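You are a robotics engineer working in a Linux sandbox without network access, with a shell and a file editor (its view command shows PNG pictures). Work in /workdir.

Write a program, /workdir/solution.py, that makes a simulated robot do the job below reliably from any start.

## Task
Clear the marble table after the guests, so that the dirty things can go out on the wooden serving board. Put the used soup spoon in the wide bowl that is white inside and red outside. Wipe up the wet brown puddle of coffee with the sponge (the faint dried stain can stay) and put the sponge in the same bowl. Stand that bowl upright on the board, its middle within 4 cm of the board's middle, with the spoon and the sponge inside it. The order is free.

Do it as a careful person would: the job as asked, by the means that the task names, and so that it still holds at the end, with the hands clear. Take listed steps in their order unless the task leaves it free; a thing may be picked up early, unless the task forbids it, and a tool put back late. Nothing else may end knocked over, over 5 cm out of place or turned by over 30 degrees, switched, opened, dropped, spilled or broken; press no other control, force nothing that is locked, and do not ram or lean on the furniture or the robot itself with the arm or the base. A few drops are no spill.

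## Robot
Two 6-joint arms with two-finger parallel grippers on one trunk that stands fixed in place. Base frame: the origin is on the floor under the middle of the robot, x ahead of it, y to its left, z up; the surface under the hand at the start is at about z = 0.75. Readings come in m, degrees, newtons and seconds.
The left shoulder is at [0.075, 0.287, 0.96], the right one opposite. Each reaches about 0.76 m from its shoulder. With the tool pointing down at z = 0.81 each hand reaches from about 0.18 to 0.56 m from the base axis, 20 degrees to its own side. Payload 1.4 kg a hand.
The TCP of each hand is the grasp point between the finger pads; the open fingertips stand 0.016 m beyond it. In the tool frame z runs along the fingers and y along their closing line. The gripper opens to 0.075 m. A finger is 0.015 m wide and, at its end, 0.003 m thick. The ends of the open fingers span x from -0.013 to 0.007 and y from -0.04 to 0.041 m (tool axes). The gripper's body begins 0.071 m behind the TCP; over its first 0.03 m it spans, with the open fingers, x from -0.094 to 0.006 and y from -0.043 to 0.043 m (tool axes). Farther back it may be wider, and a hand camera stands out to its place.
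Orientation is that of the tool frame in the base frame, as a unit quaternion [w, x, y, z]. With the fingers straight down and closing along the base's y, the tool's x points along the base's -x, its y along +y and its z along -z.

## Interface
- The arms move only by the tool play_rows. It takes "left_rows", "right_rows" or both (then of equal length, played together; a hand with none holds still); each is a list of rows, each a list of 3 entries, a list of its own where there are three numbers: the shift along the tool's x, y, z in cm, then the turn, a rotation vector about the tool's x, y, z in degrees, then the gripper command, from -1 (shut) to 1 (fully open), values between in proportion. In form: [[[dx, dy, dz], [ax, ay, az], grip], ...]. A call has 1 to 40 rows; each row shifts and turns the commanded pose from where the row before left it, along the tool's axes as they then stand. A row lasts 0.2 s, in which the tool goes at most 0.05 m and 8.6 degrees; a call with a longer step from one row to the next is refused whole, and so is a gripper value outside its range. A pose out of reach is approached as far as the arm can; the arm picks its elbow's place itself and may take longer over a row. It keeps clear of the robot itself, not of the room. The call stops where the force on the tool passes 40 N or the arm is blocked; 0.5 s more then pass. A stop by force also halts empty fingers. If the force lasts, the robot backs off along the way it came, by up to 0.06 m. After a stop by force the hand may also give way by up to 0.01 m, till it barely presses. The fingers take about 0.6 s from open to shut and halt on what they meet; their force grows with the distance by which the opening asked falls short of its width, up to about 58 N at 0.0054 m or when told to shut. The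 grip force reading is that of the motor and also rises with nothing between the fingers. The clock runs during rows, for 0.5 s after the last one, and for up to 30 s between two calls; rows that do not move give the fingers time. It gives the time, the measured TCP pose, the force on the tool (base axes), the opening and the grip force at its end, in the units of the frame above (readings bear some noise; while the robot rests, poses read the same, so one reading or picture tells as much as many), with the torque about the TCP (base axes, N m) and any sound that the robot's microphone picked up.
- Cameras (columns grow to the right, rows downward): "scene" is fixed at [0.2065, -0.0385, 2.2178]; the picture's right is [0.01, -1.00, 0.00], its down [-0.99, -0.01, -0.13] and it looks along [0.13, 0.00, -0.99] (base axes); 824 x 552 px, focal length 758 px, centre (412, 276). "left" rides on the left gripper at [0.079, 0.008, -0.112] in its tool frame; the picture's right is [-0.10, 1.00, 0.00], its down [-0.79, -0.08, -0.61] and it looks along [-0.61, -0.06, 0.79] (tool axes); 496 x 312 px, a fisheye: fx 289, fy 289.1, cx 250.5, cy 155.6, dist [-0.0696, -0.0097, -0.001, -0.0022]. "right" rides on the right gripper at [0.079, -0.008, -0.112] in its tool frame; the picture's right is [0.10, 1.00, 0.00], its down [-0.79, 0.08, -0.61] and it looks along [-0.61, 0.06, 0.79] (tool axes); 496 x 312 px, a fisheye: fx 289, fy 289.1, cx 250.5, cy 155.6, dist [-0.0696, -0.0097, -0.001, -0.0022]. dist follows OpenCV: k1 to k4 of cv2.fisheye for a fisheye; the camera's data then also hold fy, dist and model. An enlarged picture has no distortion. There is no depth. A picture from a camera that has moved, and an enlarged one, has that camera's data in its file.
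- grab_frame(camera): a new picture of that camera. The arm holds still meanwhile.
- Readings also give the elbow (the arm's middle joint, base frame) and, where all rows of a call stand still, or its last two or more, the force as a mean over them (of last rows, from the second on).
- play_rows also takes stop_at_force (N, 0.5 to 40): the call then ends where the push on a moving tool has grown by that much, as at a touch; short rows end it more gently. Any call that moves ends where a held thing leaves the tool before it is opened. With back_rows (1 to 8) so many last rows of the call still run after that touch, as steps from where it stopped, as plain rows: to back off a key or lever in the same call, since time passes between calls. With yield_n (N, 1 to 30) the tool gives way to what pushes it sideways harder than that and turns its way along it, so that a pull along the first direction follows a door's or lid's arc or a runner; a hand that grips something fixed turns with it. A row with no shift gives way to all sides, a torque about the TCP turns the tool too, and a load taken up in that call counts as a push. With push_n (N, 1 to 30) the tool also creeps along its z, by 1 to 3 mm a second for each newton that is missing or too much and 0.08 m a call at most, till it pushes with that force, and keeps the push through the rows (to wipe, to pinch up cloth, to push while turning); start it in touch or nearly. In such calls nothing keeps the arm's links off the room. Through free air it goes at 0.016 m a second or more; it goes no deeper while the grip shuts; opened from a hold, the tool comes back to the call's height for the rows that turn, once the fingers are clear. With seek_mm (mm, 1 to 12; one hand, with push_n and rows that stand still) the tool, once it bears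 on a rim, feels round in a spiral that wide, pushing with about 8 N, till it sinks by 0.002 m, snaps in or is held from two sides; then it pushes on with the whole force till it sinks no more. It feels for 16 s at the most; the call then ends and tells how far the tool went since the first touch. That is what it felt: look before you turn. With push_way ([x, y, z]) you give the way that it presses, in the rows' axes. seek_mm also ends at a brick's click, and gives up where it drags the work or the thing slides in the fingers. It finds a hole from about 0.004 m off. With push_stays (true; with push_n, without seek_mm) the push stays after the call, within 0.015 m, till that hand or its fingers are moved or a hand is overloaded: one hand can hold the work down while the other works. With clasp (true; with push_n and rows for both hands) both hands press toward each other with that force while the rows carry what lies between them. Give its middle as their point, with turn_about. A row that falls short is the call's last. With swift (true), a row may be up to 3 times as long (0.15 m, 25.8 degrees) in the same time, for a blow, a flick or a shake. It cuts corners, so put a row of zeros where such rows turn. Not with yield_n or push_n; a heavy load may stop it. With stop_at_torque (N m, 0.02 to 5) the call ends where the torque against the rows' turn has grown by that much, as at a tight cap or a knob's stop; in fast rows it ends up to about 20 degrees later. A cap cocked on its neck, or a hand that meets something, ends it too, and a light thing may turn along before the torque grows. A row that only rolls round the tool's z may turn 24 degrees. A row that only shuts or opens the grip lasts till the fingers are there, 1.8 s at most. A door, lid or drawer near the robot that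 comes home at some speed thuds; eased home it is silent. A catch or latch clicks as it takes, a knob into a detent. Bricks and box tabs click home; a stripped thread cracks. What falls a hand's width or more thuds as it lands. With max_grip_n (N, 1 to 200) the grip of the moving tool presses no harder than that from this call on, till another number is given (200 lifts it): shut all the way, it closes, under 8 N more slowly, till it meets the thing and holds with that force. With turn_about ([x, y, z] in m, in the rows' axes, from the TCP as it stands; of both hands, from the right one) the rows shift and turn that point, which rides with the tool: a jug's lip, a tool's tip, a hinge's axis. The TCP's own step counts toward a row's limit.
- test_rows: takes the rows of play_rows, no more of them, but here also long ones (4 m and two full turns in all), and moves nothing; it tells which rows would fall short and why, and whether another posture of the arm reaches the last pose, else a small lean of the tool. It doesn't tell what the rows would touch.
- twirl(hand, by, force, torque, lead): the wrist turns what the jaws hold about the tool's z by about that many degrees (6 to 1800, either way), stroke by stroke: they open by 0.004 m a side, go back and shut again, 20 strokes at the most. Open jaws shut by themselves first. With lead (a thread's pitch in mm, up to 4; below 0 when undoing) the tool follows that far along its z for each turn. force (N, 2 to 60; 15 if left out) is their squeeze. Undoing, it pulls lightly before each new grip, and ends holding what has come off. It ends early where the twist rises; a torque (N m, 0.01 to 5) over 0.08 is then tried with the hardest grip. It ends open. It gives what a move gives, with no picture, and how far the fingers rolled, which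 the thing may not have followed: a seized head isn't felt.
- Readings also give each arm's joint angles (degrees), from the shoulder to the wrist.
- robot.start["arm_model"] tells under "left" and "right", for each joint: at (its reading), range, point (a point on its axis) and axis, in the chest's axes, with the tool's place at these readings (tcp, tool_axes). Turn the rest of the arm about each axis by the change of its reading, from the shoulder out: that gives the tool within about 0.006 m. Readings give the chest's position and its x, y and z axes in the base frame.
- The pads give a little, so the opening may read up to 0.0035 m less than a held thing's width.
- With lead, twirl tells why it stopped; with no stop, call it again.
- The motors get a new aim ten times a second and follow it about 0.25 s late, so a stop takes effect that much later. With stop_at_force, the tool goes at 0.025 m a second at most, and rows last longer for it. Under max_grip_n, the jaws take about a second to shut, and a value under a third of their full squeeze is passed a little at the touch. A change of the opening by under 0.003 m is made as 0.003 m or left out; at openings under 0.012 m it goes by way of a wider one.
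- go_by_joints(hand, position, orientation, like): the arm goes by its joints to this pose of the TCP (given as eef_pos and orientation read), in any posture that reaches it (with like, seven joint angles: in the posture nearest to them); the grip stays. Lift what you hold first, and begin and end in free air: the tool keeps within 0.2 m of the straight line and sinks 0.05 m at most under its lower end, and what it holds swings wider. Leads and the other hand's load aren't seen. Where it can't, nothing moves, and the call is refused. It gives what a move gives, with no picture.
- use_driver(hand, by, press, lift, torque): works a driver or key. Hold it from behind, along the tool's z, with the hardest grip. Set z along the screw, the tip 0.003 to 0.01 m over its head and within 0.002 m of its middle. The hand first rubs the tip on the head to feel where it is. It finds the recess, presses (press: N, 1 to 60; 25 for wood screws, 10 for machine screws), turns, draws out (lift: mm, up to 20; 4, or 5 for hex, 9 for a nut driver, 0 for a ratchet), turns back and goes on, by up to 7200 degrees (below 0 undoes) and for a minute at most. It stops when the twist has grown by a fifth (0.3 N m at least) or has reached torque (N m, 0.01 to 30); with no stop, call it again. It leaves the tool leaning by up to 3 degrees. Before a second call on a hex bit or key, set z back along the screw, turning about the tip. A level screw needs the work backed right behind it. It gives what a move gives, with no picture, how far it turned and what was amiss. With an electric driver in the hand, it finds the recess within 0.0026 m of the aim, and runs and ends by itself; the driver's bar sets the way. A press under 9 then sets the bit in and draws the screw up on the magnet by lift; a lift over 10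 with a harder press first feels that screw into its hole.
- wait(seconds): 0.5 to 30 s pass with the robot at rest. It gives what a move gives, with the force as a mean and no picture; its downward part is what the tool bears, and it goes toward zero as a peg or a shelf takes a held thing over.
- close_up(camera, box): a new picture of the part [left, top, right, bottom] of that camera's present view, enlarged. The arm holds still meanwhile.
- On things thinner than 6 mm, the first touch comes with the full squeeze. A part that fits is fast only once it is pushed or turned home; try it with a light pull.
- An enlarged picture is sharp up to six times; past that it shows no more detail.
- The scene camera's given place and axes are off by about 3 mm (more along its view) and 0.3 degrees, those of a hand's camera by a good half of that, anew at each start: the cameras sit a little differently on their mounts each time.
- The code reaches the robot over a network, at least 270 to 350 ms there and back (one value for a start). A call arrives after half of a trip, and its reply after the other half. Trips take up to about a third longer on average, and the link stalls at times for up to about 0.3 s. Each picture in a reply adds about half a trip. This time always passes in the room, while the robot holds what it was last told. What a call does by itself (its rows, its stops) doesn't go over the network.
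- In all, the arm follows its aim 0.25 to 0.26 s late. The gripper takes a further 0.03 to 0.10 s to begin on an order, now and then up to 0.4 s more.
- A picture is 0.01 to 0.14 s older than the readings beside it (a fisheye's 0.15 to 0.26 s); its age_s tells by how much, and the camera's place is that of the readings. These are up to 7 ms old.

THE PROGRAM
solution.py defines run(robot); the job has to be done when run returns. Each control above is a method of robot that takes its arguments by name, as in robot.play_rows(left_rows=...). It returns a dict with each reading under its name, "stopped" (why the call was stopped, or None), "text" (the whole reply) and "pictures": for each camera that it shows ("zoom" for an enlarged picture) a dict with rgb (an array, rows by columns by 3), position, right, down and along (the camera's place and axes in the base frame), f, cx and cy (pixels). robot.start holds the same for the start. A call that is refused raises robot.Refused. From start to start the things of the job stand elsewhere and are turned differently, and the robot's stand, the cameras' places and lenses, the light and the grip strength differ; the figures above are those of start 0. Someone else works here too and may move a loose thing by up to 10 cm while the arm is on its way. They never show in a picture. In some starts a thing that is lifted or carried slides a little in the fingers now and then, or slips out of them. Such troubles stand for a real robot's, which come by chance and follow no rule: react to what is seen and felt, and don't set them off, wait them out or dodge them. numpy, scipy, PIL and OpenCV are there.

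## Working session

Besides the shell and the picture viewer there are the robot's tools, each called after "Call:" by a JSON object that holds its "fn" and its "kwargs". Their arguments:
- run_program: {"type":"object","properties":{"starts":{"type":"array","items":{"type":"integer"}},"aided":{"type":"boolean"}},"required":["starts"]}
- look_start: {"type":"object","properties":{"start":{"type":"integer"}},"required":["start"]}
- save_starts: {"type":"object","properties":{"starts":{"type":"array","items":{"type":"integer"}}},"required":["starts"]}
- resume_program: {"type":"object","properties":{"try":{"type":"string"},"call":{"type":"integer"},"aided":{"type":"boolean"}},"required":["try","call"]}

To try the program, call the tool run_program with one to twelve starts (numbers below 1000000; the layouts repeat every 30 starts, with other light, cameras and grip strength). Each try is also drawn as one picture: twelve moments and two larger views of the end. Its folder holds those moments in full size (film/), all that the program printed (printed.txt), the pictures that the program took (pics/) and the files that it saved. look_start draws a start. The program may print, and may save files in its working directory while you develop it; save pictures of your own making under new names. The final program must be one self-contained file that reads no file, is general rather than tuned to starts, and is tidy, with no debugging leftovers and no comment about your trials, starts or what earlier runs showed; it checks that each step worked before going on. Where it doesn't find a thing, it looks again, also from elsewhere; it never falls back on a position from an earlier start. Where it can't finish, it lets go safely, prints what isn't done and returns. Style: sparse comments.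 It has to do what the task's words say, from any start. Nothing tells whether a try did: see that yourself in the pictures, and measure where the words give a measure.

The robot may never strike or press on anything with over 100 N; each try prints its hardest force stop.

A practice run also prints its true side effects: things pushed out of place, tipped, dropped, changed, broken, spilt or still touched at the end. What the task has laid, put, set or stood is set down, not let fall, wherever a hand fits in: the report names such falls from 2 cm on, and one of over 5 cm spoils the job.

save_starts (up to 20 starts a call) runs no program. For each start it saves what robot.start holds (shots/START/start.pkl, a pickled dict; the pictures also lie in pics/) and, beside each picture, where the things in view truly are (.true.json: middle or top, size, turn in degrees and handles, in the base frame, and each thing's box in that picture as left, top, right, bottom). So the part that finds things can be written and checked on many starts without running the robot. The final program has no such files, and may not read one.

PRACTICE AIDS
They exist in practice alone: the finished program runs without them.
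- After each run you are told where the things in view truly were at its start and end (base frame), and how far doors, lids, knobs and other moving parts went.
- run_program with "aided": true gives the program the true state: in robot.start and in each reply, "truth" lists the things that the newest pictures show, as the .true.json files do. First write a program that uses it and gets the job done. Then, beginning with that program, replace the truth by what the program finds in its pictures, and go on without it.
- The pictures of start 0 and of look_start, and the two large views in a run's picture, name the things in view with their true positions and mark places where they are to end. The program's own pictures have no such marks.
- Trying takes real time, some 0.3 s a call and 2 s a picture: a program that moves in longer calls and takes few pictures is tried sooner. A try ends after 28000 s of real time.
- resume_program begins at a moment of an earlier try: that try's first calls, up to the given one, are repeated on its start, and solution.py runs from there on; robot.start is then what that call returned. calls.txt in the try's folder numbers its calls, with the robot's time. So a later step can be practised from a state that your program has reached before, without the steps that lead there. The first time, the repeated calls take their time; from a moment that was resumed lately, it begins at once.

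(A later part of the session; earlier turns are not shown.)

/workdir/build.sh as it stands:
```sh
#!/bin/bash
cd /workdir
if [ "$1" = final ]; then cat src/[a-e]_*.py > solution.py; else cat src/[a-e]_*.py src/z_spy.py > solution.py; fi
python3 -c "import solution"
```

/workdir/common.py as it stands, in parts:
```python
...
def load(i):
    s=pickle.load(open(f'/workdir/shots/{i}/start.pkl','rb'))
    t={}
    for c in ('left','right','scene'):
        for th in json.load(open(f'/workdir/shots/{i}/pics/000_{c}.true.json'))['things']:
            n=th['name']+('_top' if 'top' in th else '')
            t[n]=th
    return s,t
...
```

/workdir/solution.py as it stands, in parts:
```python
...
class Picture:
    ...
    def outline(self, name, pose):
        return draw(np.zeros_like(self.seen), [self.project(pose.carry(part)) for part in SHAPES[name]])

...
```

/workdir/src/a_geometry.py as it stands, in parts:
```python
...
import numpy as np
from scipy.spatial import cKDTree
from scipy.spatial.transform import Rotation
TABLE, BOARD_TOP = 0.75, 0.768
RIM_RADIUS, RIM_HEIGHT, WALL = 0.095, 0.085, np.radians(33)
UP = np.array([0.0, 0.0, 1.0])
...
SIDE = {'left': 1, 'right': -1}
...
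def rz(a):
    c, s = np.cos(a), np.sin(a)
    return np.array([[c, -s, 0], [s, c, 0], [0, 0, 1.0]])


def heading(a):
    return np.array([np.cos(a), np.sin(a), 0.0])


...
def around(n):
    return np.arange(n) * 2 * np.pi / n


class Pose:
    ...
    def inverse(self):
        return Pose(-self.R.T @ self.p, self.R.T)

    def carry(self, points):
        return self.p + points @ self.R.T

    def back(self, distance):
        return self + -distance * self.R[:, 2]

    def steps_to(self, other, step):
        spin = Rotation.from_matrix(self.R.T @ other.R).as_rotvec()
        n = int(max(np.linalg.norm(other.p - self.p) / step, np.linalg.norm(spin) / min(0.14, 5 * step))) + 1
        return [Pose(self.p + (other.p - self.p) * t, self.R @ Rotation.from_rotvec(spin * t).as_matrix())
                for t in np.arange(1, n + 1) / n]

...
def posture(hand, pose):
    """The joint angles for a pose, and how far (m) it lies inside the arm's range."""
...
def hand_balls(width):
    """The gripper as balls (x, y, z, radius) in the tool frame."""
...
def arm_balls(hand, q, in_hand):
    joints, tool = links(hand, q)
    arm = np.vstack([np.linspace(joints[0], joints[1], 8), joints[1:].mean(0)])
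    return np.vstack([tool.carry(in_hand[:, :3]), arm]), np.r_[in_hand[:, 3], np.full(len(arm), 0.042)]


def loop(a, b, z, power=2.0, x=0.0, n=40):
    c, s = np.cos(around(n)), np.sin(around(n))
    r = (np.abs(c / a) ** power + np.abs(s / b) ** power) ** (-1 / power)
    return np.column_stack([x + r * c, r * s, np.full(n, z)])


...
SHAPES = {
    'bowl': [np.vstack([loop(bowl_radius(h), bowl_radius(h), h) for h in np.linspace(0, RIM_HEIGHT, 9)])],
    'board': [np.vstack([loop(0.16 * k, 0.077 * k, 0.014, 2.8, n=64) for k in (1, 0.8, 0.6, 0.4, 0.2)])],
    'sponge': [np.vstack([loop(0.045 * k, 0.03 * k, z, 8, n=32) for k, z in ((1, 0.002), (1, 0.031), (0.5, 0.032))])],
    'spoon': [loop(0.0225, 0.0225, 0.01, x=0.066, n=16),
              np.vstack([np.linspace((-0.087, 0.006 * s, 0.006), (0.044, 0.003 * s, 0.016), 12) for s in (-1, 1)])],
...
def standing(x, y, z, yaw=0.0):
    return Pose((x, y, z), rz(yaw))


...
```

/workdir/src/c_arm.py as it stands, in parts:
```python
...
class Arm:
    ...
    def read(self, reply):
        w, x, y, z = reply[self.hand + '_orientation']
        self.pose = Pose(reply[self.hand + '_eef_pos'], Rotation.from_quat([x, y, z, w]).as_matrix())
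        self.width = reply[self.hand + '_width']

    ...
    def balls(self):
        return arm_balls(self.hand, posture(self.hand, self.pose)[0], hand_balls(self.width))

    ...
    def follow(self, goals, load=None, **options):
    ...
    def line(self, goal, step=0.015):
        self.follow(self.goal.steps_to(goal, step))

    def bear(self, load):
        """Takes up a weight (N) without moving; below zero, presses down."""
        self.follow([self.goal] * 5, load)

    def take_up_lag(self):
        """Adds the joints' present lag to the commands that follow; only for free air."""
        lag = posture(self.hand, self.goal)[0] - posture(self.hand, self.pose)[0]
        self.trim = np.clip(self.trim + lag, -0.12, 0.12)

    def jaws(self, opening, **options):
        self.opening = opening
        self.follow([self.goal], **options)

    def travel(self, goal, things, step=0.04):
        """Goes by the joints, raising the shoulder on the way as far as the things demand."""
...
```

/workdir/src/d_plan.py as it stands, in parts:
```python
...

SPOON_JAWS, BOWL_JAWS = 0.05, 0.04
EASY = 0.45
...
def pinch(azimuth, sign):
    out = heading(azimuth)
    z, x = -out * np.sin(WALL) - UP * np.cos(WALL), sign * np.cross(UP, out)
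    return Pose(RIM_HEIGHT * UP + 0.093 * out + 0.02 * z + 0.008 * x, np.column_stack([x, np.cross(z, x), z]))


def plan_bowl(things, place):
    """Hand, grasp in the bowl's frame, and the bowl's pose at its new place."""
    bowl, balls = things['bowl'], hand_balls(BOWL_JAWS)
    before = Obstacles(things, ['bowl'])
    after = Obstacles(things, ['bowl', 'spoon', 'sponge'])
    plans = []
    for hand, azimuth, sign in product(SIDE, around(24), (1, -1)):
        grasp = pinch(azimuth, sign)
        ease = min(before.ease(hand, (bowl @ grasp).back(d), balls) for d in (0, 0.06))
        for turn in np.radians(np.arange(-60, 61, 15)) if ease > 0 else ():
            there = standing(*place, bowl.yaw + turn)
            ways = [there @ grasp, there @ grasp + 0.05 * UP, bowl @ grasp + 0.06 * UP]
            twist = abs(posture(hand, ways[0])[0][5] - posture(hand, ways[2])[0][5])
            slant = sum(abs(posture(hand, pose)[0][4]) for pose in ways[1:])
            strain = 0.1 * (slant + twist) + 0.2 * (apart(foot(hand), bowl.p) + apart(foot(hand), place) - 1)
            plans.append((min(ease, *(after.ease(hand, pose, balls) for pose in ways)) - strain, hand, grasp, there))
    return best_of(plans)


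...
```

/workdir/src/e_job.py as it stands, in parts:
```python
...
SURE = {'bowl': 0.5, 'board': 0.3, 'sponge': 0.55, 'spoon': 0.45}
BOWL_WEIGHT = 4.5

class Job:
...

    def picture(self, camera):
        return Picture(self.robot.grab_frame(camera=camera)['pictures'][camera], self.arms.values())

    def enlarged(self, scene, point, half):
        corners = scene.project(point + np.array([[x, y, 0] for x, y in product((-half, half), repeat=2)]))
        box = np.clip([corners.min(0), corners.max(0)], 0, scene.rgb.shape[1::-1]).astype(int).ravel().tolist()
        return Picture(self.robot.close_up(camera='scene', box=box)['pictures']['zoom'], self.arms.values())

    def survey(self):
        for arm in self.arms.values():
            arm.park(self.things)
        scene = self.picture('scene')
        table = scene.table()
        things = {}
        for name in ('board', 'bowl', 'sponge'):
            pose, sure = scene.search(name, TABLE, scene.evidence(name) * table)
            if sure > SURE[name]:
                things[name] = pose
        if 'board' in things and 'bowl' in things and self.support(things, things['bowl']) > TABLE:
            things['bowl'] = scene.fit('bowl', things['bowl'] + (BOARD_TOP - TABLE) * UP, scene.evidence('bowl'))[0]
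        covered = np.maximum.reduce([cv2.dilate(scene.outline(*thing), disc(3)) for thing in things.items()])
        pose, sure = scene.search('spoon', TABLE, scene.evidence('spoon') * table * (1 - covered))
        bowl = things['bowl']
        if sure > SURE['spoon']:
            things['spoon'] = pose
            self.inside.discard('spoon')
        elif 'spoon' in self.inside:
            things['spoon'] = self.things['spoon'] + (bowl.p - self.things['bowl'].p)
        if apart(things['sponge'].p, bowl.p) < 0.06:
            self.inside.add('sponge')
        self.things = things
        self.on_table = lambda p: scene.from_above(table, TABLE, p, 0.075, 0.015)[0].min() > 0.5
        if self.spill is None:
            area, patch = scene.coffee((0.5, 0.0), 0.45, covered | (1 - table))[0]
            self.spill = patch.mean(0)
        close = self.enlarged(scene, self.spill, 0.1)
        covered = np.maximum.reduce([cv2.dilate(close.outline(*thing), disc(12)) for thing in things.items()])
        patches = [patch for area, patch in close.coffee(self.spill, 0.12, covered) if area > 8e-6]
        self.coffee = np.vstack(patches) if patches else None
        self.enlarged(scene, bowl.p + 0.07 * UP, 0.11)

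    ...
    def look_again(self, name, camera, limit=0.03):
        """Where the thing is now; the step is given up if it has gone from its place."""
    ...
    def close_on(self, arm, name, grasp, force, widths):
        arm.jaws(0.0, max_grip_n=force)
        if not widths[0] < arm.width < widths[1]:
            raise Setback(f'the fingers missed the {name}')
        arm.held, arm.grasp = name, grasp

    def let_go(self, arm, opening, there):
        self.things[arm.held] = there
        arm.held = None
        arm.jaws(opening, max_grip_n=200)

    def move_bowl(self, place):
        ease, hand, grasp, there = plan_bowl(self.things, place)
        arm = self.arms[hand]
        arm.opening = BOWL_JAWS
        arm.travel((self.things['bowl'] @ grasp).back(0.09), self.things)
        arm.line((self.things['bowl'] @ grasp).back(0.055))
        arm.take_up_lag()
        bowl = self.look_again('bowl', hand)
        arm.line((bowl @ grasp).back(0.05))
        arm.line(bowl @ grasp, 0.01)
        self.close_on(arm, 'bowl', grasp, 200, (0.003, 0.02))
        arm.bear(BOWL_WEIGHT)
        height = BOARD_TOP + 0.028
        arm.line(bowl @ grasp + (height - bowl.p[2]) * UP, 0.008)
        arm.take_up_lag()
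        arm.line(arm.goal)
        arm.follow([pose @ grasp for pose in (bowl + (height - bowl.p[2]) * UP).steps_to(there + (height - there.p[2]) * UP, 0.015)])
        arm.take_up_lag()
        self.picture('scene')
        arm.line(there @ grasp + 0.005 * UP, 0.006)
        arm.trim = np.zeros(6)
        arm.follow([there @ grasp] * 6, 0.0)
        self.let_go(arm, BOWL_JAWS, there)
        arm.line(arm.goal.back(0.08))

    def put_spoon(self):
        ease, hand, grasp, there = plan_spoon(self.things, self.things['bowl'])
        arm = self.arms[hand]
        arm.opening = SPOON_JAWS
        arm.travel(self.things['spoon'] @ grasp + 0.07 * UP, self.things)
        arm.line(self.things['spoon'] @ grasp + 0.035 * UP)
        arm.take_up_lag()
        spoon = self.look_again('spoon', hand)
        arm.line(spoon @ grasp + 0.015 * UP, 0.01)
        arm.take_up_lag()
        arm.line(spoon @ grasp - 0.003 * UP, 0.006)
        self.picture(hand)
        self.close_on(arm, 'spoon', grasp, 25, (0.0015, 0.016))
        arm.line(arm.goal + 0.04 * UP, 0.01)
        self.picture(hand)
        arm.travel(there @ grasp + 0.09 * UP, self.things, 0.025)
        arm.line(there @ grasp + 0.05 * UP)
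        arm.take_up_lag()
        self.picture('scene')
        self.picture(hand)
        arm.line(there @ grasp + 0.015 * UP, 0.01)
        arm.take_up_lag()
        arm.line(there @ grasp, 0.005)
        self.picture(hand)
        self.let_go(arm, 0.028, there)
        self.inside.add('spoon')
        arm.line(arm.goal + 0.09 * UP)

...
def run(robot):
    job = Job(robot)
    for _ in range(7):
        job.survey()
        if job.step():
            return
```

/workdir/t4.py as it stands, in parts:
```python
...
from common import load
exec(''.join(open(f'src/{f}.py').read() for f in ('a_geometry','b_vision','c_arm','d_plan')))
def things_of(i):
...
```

View /workdir/view/z.png

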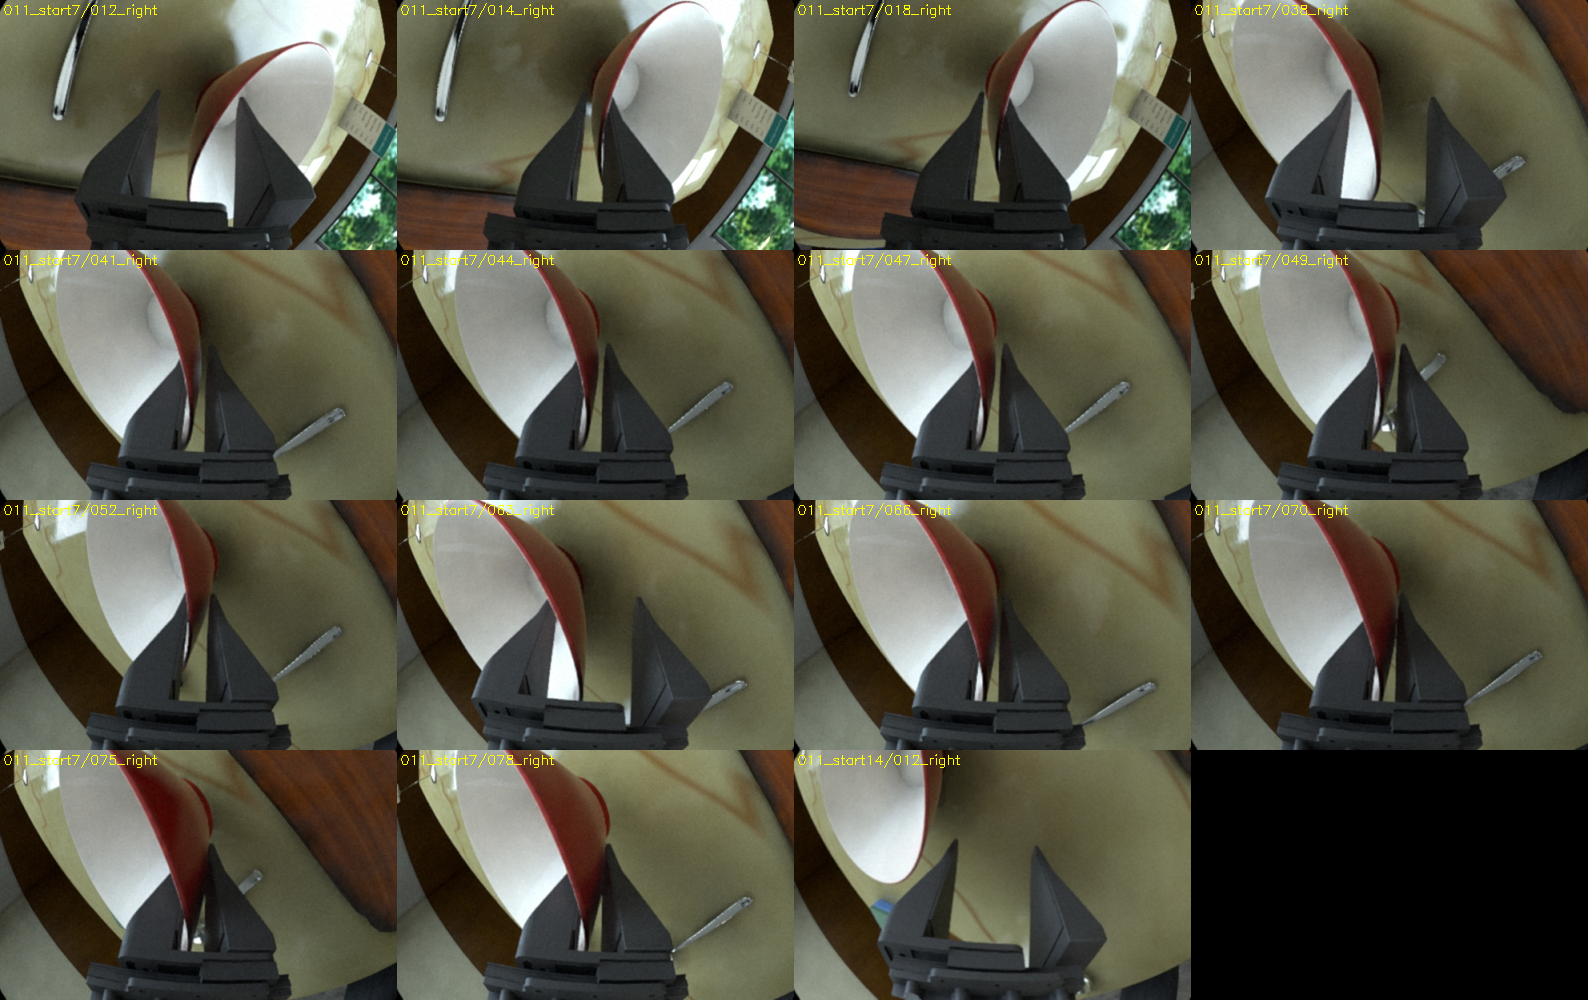

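```bash
cd /workdir && cat > src/b_vision.py <<'E'


# ---------------------------------------------------------------- vision

def tints(rgb):
    f = np.log(rgb.astype(np.float32) + 4)
    return np.stack([f[..., 0] - f[..., 1], f[..., 2] - f[..., 1], f[..., 1]], -1)


def disc(radius):
    return cv2.getStructuringElement(cv2.MORPH_ELLIPSE, (2 * int(radius) + 1,) * 2)


def draw(canvas, parts):
    for number, part in enumerate(parts, 1):
        cv2.fillConvexPoly(canvas, cv2.convexHull(np.round(part * 16).astype(np.int32)), number, shift=4)
    return canvas


def vote(like, unlike):
    return like.astype(np.float32) - (unlike & ~like)


class Picture:
    """A camera picture, with its colours taken relative to the marble's."""

    def __init__(self, cam, arms=()):
        self.cam = cam
        self.rgb = cv2.GaussianBlur(cam['rgb'], (0, 0), 0.6)
        tint = tints(self.rgb)
        olive = (tint[..., 1] < -0.15) & (np.abs(tint[..., 0]) < 0.22) & (tint[..., 2] > np.log(45))
        marble = np.median(tint[olive], 0) if olive.mean() > 0.03 else (0.0, -0.29, 4.8)
        self.red, self.blue, self.light = np.moveaxis(tint - marble, -1, 0)
        self.marble = (np.abs(self.red) < 0.24) & (np.abs(self.blue + 0.05) < 0.18) & (self.light > -0.9)
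        self.seen = np.ones(olive.shape, np.uint8)
        for centres, radii in arms:
            ahead = (centres - cam['position']) @ cam['along'] > 0.04
            sizes = radii * cam['f'] / np.linalg.norm(centres - cam['position'], axis=1)
            for at, size in zip(self.project(centres[ahead]), sizes[ahead]):
                cv2.circle(self.seen, (int(at[0]), int(at[1])), int(1.1 * size + 6), 0, -1)

    def project(self, points):
        cam = self.cam
        d = points - cam['position']
        x, y, z = d @ cam['right'], d @ cam['down'], d @ cam['along']
        if cam.get('model') != 'fisheye':
            return np.stack([cam['cx'] + cam['f'] * x / z, cam['cy'] + cam['f'] * y / z], -1)
        r = np.hypot(x, y) + 1e-9
        t = np.minimum(np.arctan2(r, z), 1.3)
        t = t * np.polyval([*cam['dist'][::-1], 1], t * t)
        return np.stack([cam['cx'] + cam['f'] * t * x / r, cam['cy'] + cam['fy'] * t * y / r], -1)

    def from_above(self, image, z, centre, half, cell):
        """An image laid onto a level plane: its cells' values and places."""
        t = np.arange(-half, half + cell / 2, cell)
        places = np.stack(np.broadcast_arrays(centre[0] + t[None, :], centre[1] + t[:, None], z), -1)
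        at = self.project(places).astype(np.float32)
        return cv2.remap(image.astype(np.float32), at[..., 0], at[..., 1], cv2.INTER_LINEAR), places

    def covered(self, things, margin):
        parts = [self.project(pose.carry(part)) for name, pose in things.items() for part in SHAPES[name]]
        return cv2.dilate(draw(np.zeros_like(self.seen), parts), disc(margin)) > 0

    def table(self):
        count, labels, stats, _ = cv2.connectedComponentsWithStats(
            cv2.morphologyEx(self.marble.astype(np.uint8), cv2.MORPH_OPEN, disc(3)))
        areas = stats[:, cv2.CC_STAT_AREA] * (np.arange(count) > 0)
        wide = np.isin(labels, np.flatnonzero(areas > 0.1 * areas.max()))
        return draw(np.zeros_like(self.seen), [np.argwhere(wide)[:, ::-1]] if wide.any() else []) > 0

    def evidence(self, name, where=True):
        """For each part of the thing and each pixel: 1 looks like it, -1 cannot be it, 0 does not tell."""
        red, blue, light = self.red, self.blue, self.light
        foam = (red < -0.36) & (light > -1.7)
        if name == 'bowl':
            white = (blue > 0.14) & (np.abs(red) < 0.24) & (light > -0.3)
            glaze = (red > 0.45) & (blue > 0.1)
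            votes = [vote(glaze, white | self.marble | (blue < 0)), vote(white, ~foam & ((blue < 0.14) | glaze))]
        elif name == 'board':
            votes = [vote((red > 0.27) & (blue < 0.25) & (light < -0.5), self.marble & (light > -0.6))]
        elif name == 'sponge':
            votes = [vote(foam, red > -0.25)]
        else:
            scale = self.cam['f'] / (self.cam['position'][2] - TABLE)
            odd = tints(self.rgb) - tints(cv2.medianBlur(self.rgb, 2 * min(int(0.04 * scale), 50) + 1))
            steel = ((odd[..., 1] > 0.11) | (np.abs(odd[..., 2]) > 0.3)) & (red > -0.3) & (blue > 0.08)
            votes = [vote(steel, ~steel)] * 2
        return np.array(votes) * (self.seen & where)

    def fit(self, name, guess, evidence, held=False, step=0.012):
        """Moves the thing's outline onto the evidence: along the table or, if held, freely.

        Gives the pose, and the share of the outline that agrees with it.
        """
        shift, spin = np.eye(6)[:3], np.eye(6)[3:] * (20 if name == 'sponge' else 10)
        ways = np.array([*shift, *spin[:2]] if held else [*shift[:2]] if name == 'bowl' else [*shift[:2], spin[2]])
        pivot = guess.carry(SHAPES[name][-1].mean(0))

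        def placed(v):
            move = v @ ways
            R = Rotation.from_rotvec(move[3:]).as_matrix()
            return Pose(pivot + move[:3] + R @ (guess.p - pivot), R @ guess.R)

        def votes(v):
            pose = placed(v)
            parts = [self.project(pose.carry(part)) for part in SHAPES[name]]
            low = np.maximum(np.vstack(parts).min(0).astype(int), 0)
            high = np.maximum(np.vstack(parts).max(0).astype(int) + 2, low)
            window = evidence[:, low[1]:high[1], low[0]:high[0]]
            if not window.size:
                return np.zeros(1)
            labels = draw(np.zeros(window.shape[1:], np.uint8), [part - low for part in parts])
            return np.concatenate([layer[labels == k] for k, layer in enumerate(window, 1)])

        best = np.zeros(len(ways))
        for size in (step, -step, step / 3):
            start = np.vstack([best, best + size * np.eye(len(ways))])
            best = minimize(lambda v: -votes(v).sum(), best, method='Nelder-Mead',
                            options={'initial_simplex': start, 'xatol': 4e-4, 'fatol': np.inf}).x
        found = votes(best)
        return placed(best), found.sum() / max(np.abs(found).sum(), 0.25 * len(found), 1)

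    def search(self, name, z, evidence, centre=(0.55, 0.0), half=0.56):
        """Finds a thing anywhere in a square of the table."""
        cell = 0.004 if name == 'spoon' else 0.006
        plan, places = self.from_above(evidence[-1], z + SHAPES[name][-1][:, 2].mean(), centre, half, cell)
        n = int(0.17 / cell)
        found = []
        for yaw in {'bowl': [0.0], 'spoon': around(48)}.get(name, around(24) / 2):
            parts = [(part @ rz(yaw).T)[:, :2] / cell + n for part in SHAPES[name]]
            shape = np.minimum(draw(np.zeros((2 * n + 1,) * 2, np.float32), parts), 1)
            fringe = cv2.dilate(shape, disc(5)) - cv2.dilate(shape, disc(2))
            score = (cv2.filter2D(plan, -1, shape / shape.sum(), borderType=cv2.BORDER_CONSTANT)
                     - cv2.filter2D(np.maximum(plan, 0), -1, fringe / fringe.sum(), borderType=cv2.BORDER_CONSTANT))
            found.append((score.max(), *places.reshape(-1, 3)[score.argmax(), :2], yaw))
        _, x, y, yaw = max(found)
        return self.fit(name, standing(x, y, z, yaw), evidence, step=0.005)

    def coffee(self, centre, half, where):
        """The patches of coffee in a square of the table, largest first: their areas and points."""
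        cell = half / 150
        plan, places = self.from_above((self.red > 0.22) & (self.blue < -0.2) & where, TABLE, centre, half, cell)
        count, labels = cv2.connectedComponents((plan > 0.5).astype(np.uint8))
        patches = sorted((places[labels == k] for k in range(1, count)), key=len, reverse=True)
        return [(len(patch) * cell ** 2, patch) for patch in patches]
E
python3 - <<'E'
s=open('/workdir/src/a_geometry.py').read()
s=s.replace("from scipy.spatial import cKDTree","from scipy.optimize import minimize\nfrom scipy.spatial import cKDTree")
s=s.replace("""for h in np.linspace(0, RIM_HEIGHT, 9)])],""","""for h in np.linspace(0, RIM_HEIGHT, 9)]),
             loop(RIM_RADIUS - 0.002, RIM_RADIUS - 0.002, RIM_HEIGHT)],""")
open('/workdir/src/a_geometry.py','w').write(s)
E
cat > lib.py <<'E'
import pickle, json, glob, time, sys
exec(''.join(open(f'/workdir/src/{f}.py').read() for f in ('a_geometry','b_vision','c_arm','d_plan')))
def F(v,k=1000,d=0): return '['+' '.join(f'{x*k:.{d}f}' for x in v)+']'
def tool_of(last,hand):
    w,x,y,z=last[hand+'_orientation']; return Pose(last[hand+'_eef_pos'],Rotation.from_quat([x,y,z,w]).as_matrix())
def balls_of(last):
    return [arm_balls(h,posture(h,tool_of(last,h))[0],hand_balls(last[h+'_width'])) for h in SIDE]
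def overlay(P,name,pose,im=None,col=(0,255,255)):
    if im is None:
        im=P.cam['rgb'][...,::-1].copy()
        cv2.drawContours(im,cv2.findContours(P.seen,cv2.RETR_LIST,cv2.CHAIN_APPROX_NONE)[0],-1,(255,128,0),1)
    for part in SHAPES[name]:
        cv2.polylines(im,[cv2.convexHull(P.project(pose.carry(part)).round().astype(np.int32))],True,col,1)
    return im
def sheet(ims,cols,H=250,out='/workdir/view/z.png'):
    ims=[cv2.resize(im,(int(im.shape[1]*H/im.shape[0]),H),interpolation=cv2.INTER_AREA) for im in ims]
    rows=[np.hstack(ims[i:i+cols]) for i in range(0,len(ims),cols)]; W=max(r.shape[1] for r in rows)
    cv2.imwrite(out,np.vstack([np.pad(r,((0,0),(0,W-r.shape[1]),(0,0))) for r in rows]))
def label(im,t): cv2.putText(im,str(t),(3,16),0,0.6,(0,255,255),2); return im
def true_pose(T,name):
    v=T[name]
    if name=='sponge':
        k=np.array(v['corners'])[:,:2]; d=max((k[1]-k[0],k[2]-k[1]),key=np.linalg.norm); y=np.arctan2(d[1],d[0]); z=v['centre'][2]-.016
    else: y=np.radians(v['yaw']); z=v['centre'][2]-v['size'][2]/2
    return standing(*v['centre'][:2],z,y)
def cam_of(png):
    c=json.load(open(png[:-4]+'.json')); c={k:(np.array(v) if isinstance(v,list) else v) for k,v in c.items()}
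    c['rgb']=cv2.imread(png)[...,::-1].copy(); return c
E
cat runs/011_start7/pics/041_right.json; cat > t5.py <<'E'
from lib import *
import re
log=[l for l in open('runs/011_start7/printed.txt') if ' in tool ' in l and 'DEPTH' not in l]
files=sorted(glob.glob('runs/011_start7/pics/*right.png'))[1:]
ims=[]
camtool=np.array([0.079,-0.008,-0.112]); A=np.array([[0.10,1.00,0.00],[-0.79,0.08,-0.61],[-0.61,0.06,0.79]])
for f,l in zip(files,log):
    c=cam_of(f); U,_,Vt=np.linalg.svd(np.array([c['right'],c['down'],c['along']]).T@A); R=U@Vt; tool=Pose(c['position']-R@camtool,R)
    w=0.05 if l.split()[0]=='at' else 0.012
    hb=hand_balls(w); P=Picture(c,[(tool.carry(hb[:,:3]),hb[:,3])])
    ctr=np.array(eval(re.search(r'bowl (\[.*?\])',l).group(1)))
    guess=standing(*(ctr-0.0425*UP+(0.008,-0.008,0.008)))
    t=time.time(); pose,q=P.fit('bowl',guess,P.evidence('bowl'),held=True)
    print(l.split()[0],'true tool',l.split('in tool')[1].strip(),'tilt',l.split('tilt')[1].split()[0],'| fit',F(tool.inverse().carry(pose.carry(0.0425*UP))),f'tilt {np.degrees(np.arccos(pose.R[2,2])):.0f} q {q:.2f} {time.time()-t:.1f}s')
    ims.append(overlay(P,'bowl',pose))
sheet(ims[::2][:12],4)
E
python3 t5.py
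```

```text
{"position": [0.5088, -0.1364, 0.9111], "right": [-0.6506, -0.5013, -0.5705], "down": [-0.7579, 0.476, 0.4462], "along": [0.0478, 0.7227, -0.6896], "f": 289.0, "cx": 250.5, "cy": 155.6, "fy": 289.1, "dist": [-0.0696, -0.0097, -0.001, -0.0022], "model": "fisheye", "age_s": 0.172}at true tool [-60 49 64] tilt 0 | fit [-59 73 90] tilt 9 q 0.77 0.1s
shut true tool [-41 50 73] tilt 8 | fit [7 67 93] tilt 13 q 0.75 0.1s
up true tool [-38 44 78] tilt 10 | fit [-13 64 68] tilt 10 q 0.76 0.1s
wait true tool [-38 45 78] tilt 10 | fit [-16 68 74] tilt 11 q 0.77 0.1s
moved true tool [-36 45 78] tilt 10 | fit [-15 78 86] tilt 13 q 0.80 0.1s
moved true tool [-37 44 77] tilt 9 | fit [6 61 84] tilt 20 q 0.69 0.1s
down true tool [-39 48 76] tilt 7 | fit [-20 68 79] tilt 13 q 0.76 0.1s
at true tool [-6 -53 51] tilt 0 | fit [-20 -67 61] tilt 3 q 0.78 0.1s
shut true tool [-4 -44 54] tilt 3 | fit [-19 -72 86] tilt 4 q 0.87 0.1s
up true tool [-7 -39 57] tilt 6 | fit [-19 -73 91] tilt 2 q 0.87 0.1s
wait true tool [-6 -41 57] tilt 6 | fit [-15 -73 87] tilt 3 q 0.85 0.1s
moved true tool [-3 -36 67] tilt 8 | fit [-5 -74 98] tilt 6 q 0.78 0.1s
moved true tool [3 -26 82] tilt 14 | fit [15 -72 104] tilt 11 q 0.68 0.1s
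down true tool [5 -49 71] tilt 2 | fit [-10 -64 88] tilt 4 q 0.95 0.1s
at true tool [-10 -54 42] tilt 0 | fit [-21 -101 88] tilt 10 q 0.81 0.1s
shut true tool [-8 -40 45] tilt 4 | fit [-24 -66 76] tilt 1 q 0.77 0.1s
up true tool [-6 -35 49] tilt 10 | fit [-28 -80 105] tilt 1 q 0.79 0.1s
wait true tool [-5 -31 50] tilt 12 | fit [-13 -87 105] tilt 7 q 0.69 0.1s
moved true tool [-0 -33 48] tilt 11 | fit [-14 -92 113] tilt 8 q 0.70 0.1s
moved true tool [3 -33 48] tilt 10 | fit [-23 -76 104] tilt 3 q 0.70 0.1s
down true tool [4 -42 42] tilt 7 | fit [-21 -85 95] tilt 5 q 0.73 0.1s
```

View /workdir/view/z.png

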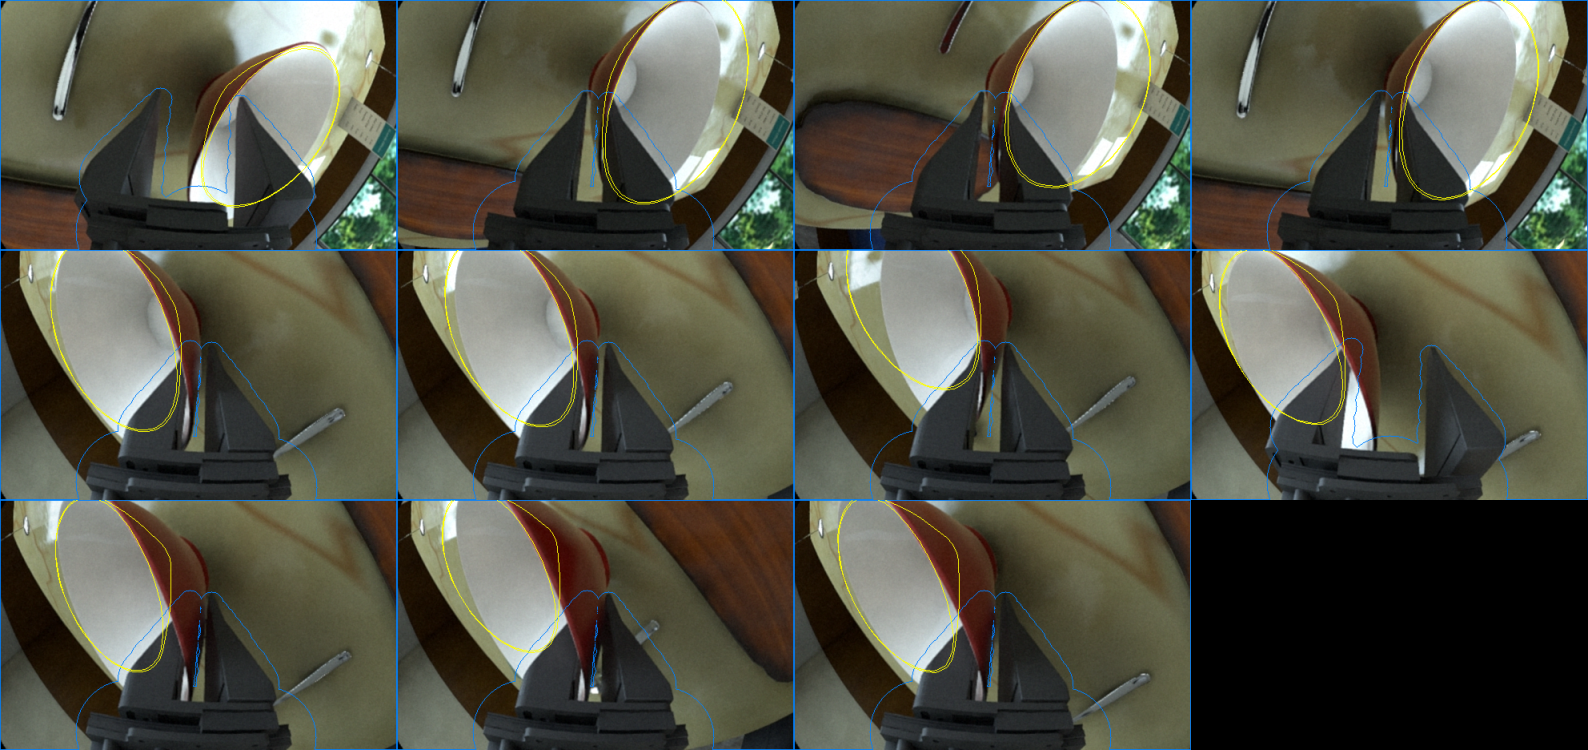

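```bash
cd /workdir && python3 - <<'E'
s=open('src/a_geometry.py').read()
s=s.replace("from scipy.optimize import minimize\n","")
s=s.replace("""for h in np.linspace(0, RIM_HEIGHT, 9)]),
             loop(RIM_RADIUS - 0.002, RIM_RADIUS - 0.002, RIM_HEIGHT)],""","""for h in np.linspace(0, RIM_HEIGHT, 9)])],""")
s=s.replace("RIM_RADIUS, RIM_HEIGHT, WALL = 0.095, 0.085, np.radians(33)","RIM_RADIUS, RIM_HEIGHT = 0.095, 0.085")
open('src/a_geometry.py','w').write(s)
s=open('src/b_vision.py').read()
a=s.index("def draw("); b=s.index("class Picture")
s=s[:a]+'''def draw(canvas, parts):
    for part in parts:
        cv2.fillConvexPoly(canvas, cv2.convexHull(np.round(part * 16).astype(np.int32)), 1, shift=4)
    return canvas


'''+s[b:]
a=s.index("    def evidence("); b=s.index("    def coffee(")
s=s[:a]+'''    def evidence(self, name, where=True):
        """For each pixel: 1 looks like the thing, -1 cannot be it, 0 does not tell."""
        red, blue, light = self.red, self.blue, self.light
        wood = (red > 0.27) & (blue < 0.25) & (light < -0.5)
        if name == 'bowl':
            like, unlike = (blue > 0.14) & (np.abs(red) < 0.24) & (light > -0.3), self.marble | wood
        elif name == 'board':
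            like, unlike = wood, self.marble & (light > -0.6)
        elif name == 'sponge':
            like, unlike = (red < -0.36) & (light > -1.7), red > -0.25
        else:
            scale = self.cam['f'] / (self.cam['position'][2] - TABLE)
            odd = tints(self.rgb) - tints(cv2.medianBlur(self.rgb, 2 * min(int(0.04 * scale), 50) + 1))
            like = ((odd[..., 1] > 0.11) | (np.abs(odd[..., 2]) > 0.3)) & (red > -0.3) & (blue > 0.08)
            unlike = ~like
        return (like.astype(np.float32) - (unlike & ~like)) * (self.seen & where)

    def votes(self, name, pose, evidence):
        parts = [self.project(pose.carry(part)) for part in SHAPES[name]]
        low = np.maximum(np.vstack(parts).min(0).astype(int), 0)
        high = np.maximum(np.vstack(parts).max(0).astype(int) + 2, low)
        window = evidence[low[1]:high[1], low[0]:high[0]]
        if not window.size:
            return np.zeros(1)
        return window[draw(np.zeros(window.shape, np.uint8), [part - low for part in parts]) > 0]

    def fit(self, name, guess, evidence, step=0.008):
        """Slides and turns the thing's outline onto the evidence; gives its pose and how well it agrees."""
        moves = np.array(list(product((0, -1, 1), (0, -1, 1), (0,) if name == 'bowl' else (0, -12, 12))))
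        pose = guess
        while step > 0.0004:
            near = [Pose(pose.p + (x, y, 0), rz(turn) @ pose.R) for x, y, turn in step * moves]
            k = np.argmax([self.votes(name, each, evidence).sum() for each in near])
            pose, step = near[k], step if k else step / 2
        votes = self.votes(name, pose, evidence)
        return pose, votes.sum() / max(np.abs(votes).sum(), 0.25 * len(votes), 1)

    def search(self, name, z, evidence, centre=(0.55, 0.0), half=0.56):
        """Finds a thing anywhere in a square of the table."""
        cell = 0.004 if name == 'spoon' else 0.006
        height = RIM_HEIGHT if name == 'bowl' else SHAPES[name][0][:, 2].mean()
        plan, places = self.from_above(evidence, z + height, centre, half, cell)
        n = int(0.17 / cell)
        found = []
        for yaw in {'bowl': [0.0], 'spoon': around(48)}.get(name, around(24) / 2):
            parts = [(part @ rz(yaw).T)[:, :2] / cell + n for part in SHAPES[name]]
            shape = draw(np.zeros((2 * n + 1,) * 2, np.float32), parts)
            fringe = cv2.dilate(shape, disc(5)) - cv2.dilate(shape, disc(2))
            score = (cv2.filter2D(plan, -1, shape / shape.sum(), borderType=cv2.BORDER_CONSTANT)
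                     - cv2.filter2D(np.maximum(plan, 0), -1, fringe / fringe.sum(), borderType=cv2.BORDER_CONSTANT))
            found.append((score.max(), *places.reshape(-1, 3)[score.argmax(), :2], yaw))
        _, x, y, yaw = max(found)
        return self.fit(name, standing(x, y, z, yaw), evidence, 0.004)

'''+s[b:]
open('src/b_vision.py','w').write(s)

s=open('src/d_plan.py').read()
s=s.replace("SPOON_JAWS, BOWL_JAWS = 0.05, 0.04","SPOON_JAWS, BOWL_JAWS = 0.05, 0.046")
s=s.replace('''    out = heading(azimuth)
    z, x = -out * np.sin(WALL) - UP * np.cos(WALL), sign * np.cross(UP, out)
    return Pose(RIM_HEIGHT * UP + 0.093 * out + 0.02 * z + 0.008 * x, np.column_stack([x, np.cross(z, x), z]))
''','''    out, wall = heading(azimuth), np.radians(38)
    z, x = -out * np.sin(wall) - UP * np.cos(wall), sign * np.cross(UP, out)
    return Pose(RIM_HEIGHT * UP + 0.096 * out + 0.036 * z + 0.008 * x, np.column_stack([x, np.cross(z, x), z]))
''')
s=s.replace("(bowl @ grasp).back(d), balls) for d in (0, 0.06))","(bowl @ grasp).back(d), balls) for d in (0.01, 0.08))")
s=s.replace("ways = [there @ grasp, there @ grasp + 0.05 * UP,","ways = [there @ grasp + 0.008 * UP, there @ grasp + 0.05 * UP,")
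open('src/d_plan.py','w').write(s)

s=open('src/e_job.py').read()
s=s.replace("['pictures'][camera], self.arms.values())","['pictures'][camera], self.in_the_way())").replace("['pictures']['zoom'], self.arms.values())","['pictures']['zoom'], self.in_the_way())")
s=s.replace("    def picture(self, camera):","    def in_the_way(self):\n        return [arm.balls() for arm in self.arms.values()]\n\n    def picture(self, camera):")
s=s.replace("scene.evidence(name) * table)","scene.evidence(name, table))")
s=s.replace("""        covered = np.maximum.reduce([cv2.dilate(scene.outline(*thing), disc(3)) for thing in things.items()])
        pose, sure = scene.search('spoon', TABLE, scene.evidence('spoon') * table * (1 - covered))""","""        bare = table & ~scene.covered(things, 3)
        pose, sure = scene.search('spoon', TABLE, scene.evidence('spoon', bare))""")
s=s.replace("covered | (1 - table))[0]","bare)[0]")
s=s.replace("""        covered = np.maximum.reduce([cv2.dilate(close.outline(*thing), disc(12)) for thing in things.items()])
""","").replace("close.coffee(self.spill, 0.12, covered)","close.coffee(self.spill, 0.12, ~close.covered(things, 12))")
a=s.index("        arm.travel((self.things['bowl'] @ grasp).back(0.09)"); b=s.index("    def put_spoon")
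s=s[:a]+'''        arm.travel((self.things['bowl'] @ grasp).back(0.11), self.things)
        arm.line((self.things['bowl'] @ grasp).back(0.08))
        arm.take_up_lag()
        bowl = self.look_again('bowl', 'scene')
        arm.line(bowl @ grasp, 0.012)
        self.look_again('bowl', 'scene', 0.015)
        self.close_on(arm, 'bowl', grasp, 200, (0.003, 0.02))
        arm.bear(BOWL_WEIGHT)
        height, width = BOARD_TOP + 0.028, arm.width
        way = Pose((*bowl.p[:2], height), bowl.R).steps_to(Pose((*there.p[:2], height), there.R), 0.05)
        arm.line(Pose((*bowl.p[:2], height), bowl.R) @ grasp, 0.008)
        arm.take_up_lag()
        for pose in way:
            slid = np.clip(12 * (arm.width - width - 0.0004), 0, 0.03)
            arm.line(pose @ grasp + slid * UP, 0.0125)
        self.picture('scene')
        arm.trim = np.zeros(6)
        arm.line(there @ grasp + 0.005 * UP, 0.006)
        arm.follow([there @ grasp] * 6, 0.0)
        self.let_go(arm, BOWL_JAWS, there)
        arm.line(arm.goal.back(0.1))

'''+s[b:]
s=s.replace("BOWL_WEIGHT = 4.5","BOWL_WEIGHT = 5.0")
s=s.replace("""    for _ in range(7):
        job.survey()
        if job.step():
            return
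""","""    for _ in range(9):
        job.survey()
        try:
            if job.step():
                return
        except Setback as e:
            print('SETBACK', e)
            for arm in job.arms.values():
                if arm.pose.p[2] < 0.9:
                    arm.held = None
                    arm.jaws(max(arm.opening, 0.04))
                    arm.line(arm.goal.back(0.07))
""")
open('src/e_job.py','w').write(s)
E
./build.sh; cat > last.sh <<'E'
#!/bin/bash
# usage: last.sh start -> folder of the newest run on that start
ls -d /workdir/runs/*_start$1 | tail -1
E
chmod +x last.sh
```

```text
(no output)
```

Call:
{"fn": "run_program", "kwargs": {"starts": [19], "aided": true}}

```text
start 19: the program ran to its end; ended at 170 s after 97 calls; force stops 0; side effects: dish sponge was laid on the spill, not wiped over it; picture: runs/012_start19/film.png
truly, at the start (base frame, m): soup spoon middle [0.318, 0.05, 0.759], turned 51.0 degrees; noodle bowl middle [0.584, 0.066, 0.792], turned 99.0 degrees; sponge middle [0.558, 0.312, 0.766]; wooden serving board top [0.389, -0.171, 0.768], turned 178.0 degrees; wooden serving board middle [0.389, -0.171, 0.759], turned 178.0 degrees
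truly, at the end (base frame, m): soup spoon middle [0.318, 0.05, 0.759], turned 51.0 degrees; noodle bowl middle [0.394, -0.184, 0.81], turned 63.0 degrees; sponge middle [0.558, 0.312, 0.766]; wooden serving board top [0.389, -0.171, 0.768], turned 178.0 degrees; wooden serving board middle [0.389, -0.171, 0.759], turned 178.0 degrees
ge[0.558,0.312,0.766]top0.782 board[0.389,-0.171,0.759]t0y178
== survey {'board': ('[378 -184 750]', 0), 'bowl': ('[391 -193 768]', 0), 'sponge': ('[555 300 750]', 147), 'spoon': ('[315 37 750]', 53)} inside set() coffee 6082
-- plan_spoon ease 0.80 right 0.1s
#84 150s r travel<put_spoon p[303 18 838] err[0 -3 1] rot[0.1 0.3 -0.4] dq[-0.5 -0.6 0.8 -0.1 0.3 0.1] F[-5 -7 0] w50.2 g0 
#85 152s r line<put_spoon p[305 23 808] err[3 2 6] rot[0.8 -0.3 -0.3] dq[-0.3 -0.5 -0.6 0.4 0.3 -0.0] F[0 -1 2] w50.2 g0 
#86 pic right put_spoon spoon[0.318,0.05,0.759]t0y51 bowl[0.394,-0.184,0.81]t0y63 sponge[0.558,0.312,0.766]top0.782 board[0.389,-0.171,0.759]t0y178
   fit spoon [313 72 750] yaw 52 shift [-2 34 0] sure 0.73
SETBACK the spoon is not where it was
#87 153s r jaws<run p[303 20 802] err[1 -1 -0] rot[0.2 0.4 -0.1] dq[-0.6 -0.4 -0.7 0.4 0.7 0.2] F[1 1 1] w50.2 g0 
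#88 155s r line<run p[301 17 859] err[-1 -4 -13] rot[-1.2 1.4 -0.1] dq[-0.6 1.2 -0.0 -0.0 0.7 0.2] F[3 4 -2] w50.2 g0 
#89 159s r travel<park p[201 -453 998] err[1 -3 -2] rot[0.1 0.3 0.6] dq[-0.1 0.9 -0.4 -0.3 -0.1 0.7] F[4 -3 2] w50.2 g0 
#90 pic scene g spoon[0.318,0.05,0.759]t0y51 bowl[0.394,-0.184,0.81]t0y63 sponge[0.558,0.312,0.766]top0.782 board[0.389,-0.171,0.759]t0y178
   fit bowl [391 -193 768] yaw 0 shift [5 1 0] sure 0.96
#91 pic zoom g spoon[0.318,0.05,0.759]t0y51 bowl[0.394,-0.184,0.81]t0y63 sponge[0.558,0.312,0.766]top0.782 board[0.389,-0.171,0.759]t0y178
#92 pic zoom g spoon[0.318,0.05,0.759]t0y51 bowl[0.394,-0.184,0.81]t0y63 sponge[0.558,0.312,0.766]top0.782 board[0.389,-0.171,0.759]t0y178
== survey {'board': ('[380 -183 750]', 0), 'bowl': ('[391 -193 768]', 0), 'sponge': ('[556 302 750]', 146), 'spoon': ('[315 37 750]', 53)} inside set() coffee 6074
-- plan_spoon ease 0.80 right 0.1s
#93 165s r travel<put_spoon p[304 18 839] err[2 -3 2] rot[0.2 0.5 -0.6] dq[-0.6 -0.3 0.1 0.4 0.5 0.0] F[-2 -1 1] w50.2 g0 
#94 167s r line<put_spoon p[306 23 808] err[4 2 6] rot[0.9 -0.1 -0.5] dq[-0.5 -0.5 -0.6 0.4 0.5 -0.0] F[3 3 2] w50.2 g0 
#95 pic right put_spoon spoon[0.318,0.05,0.759]t0y51 bowl[0.394,-0.184,0.81]t0y63 sponge[0.558,0.312,0.766]top0.782 board[0.389,-0.171,0.759]t0y178
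   fit spoon [315 72 750] yaw 51 shift [1 34 0] sure 0.74
SETBACK the spoon is not where it was
#96 168s r jaws<run p[303 20 803] err[1 -1 1] rot[0.1 0.1 -0.1] dq[-0.7 -0.7 -0.5 0.3 0.6 0.1] F[4 4 1] w50.2 g0 
#97 170s r line<run p[300 16 859] err[-3 -5 -13] rot[-1.5 1.2 0.0] dq[-0.6 0.9 0.3 -0.1 0.6 0.1] F[2 2 -2] w50.2 g0
```

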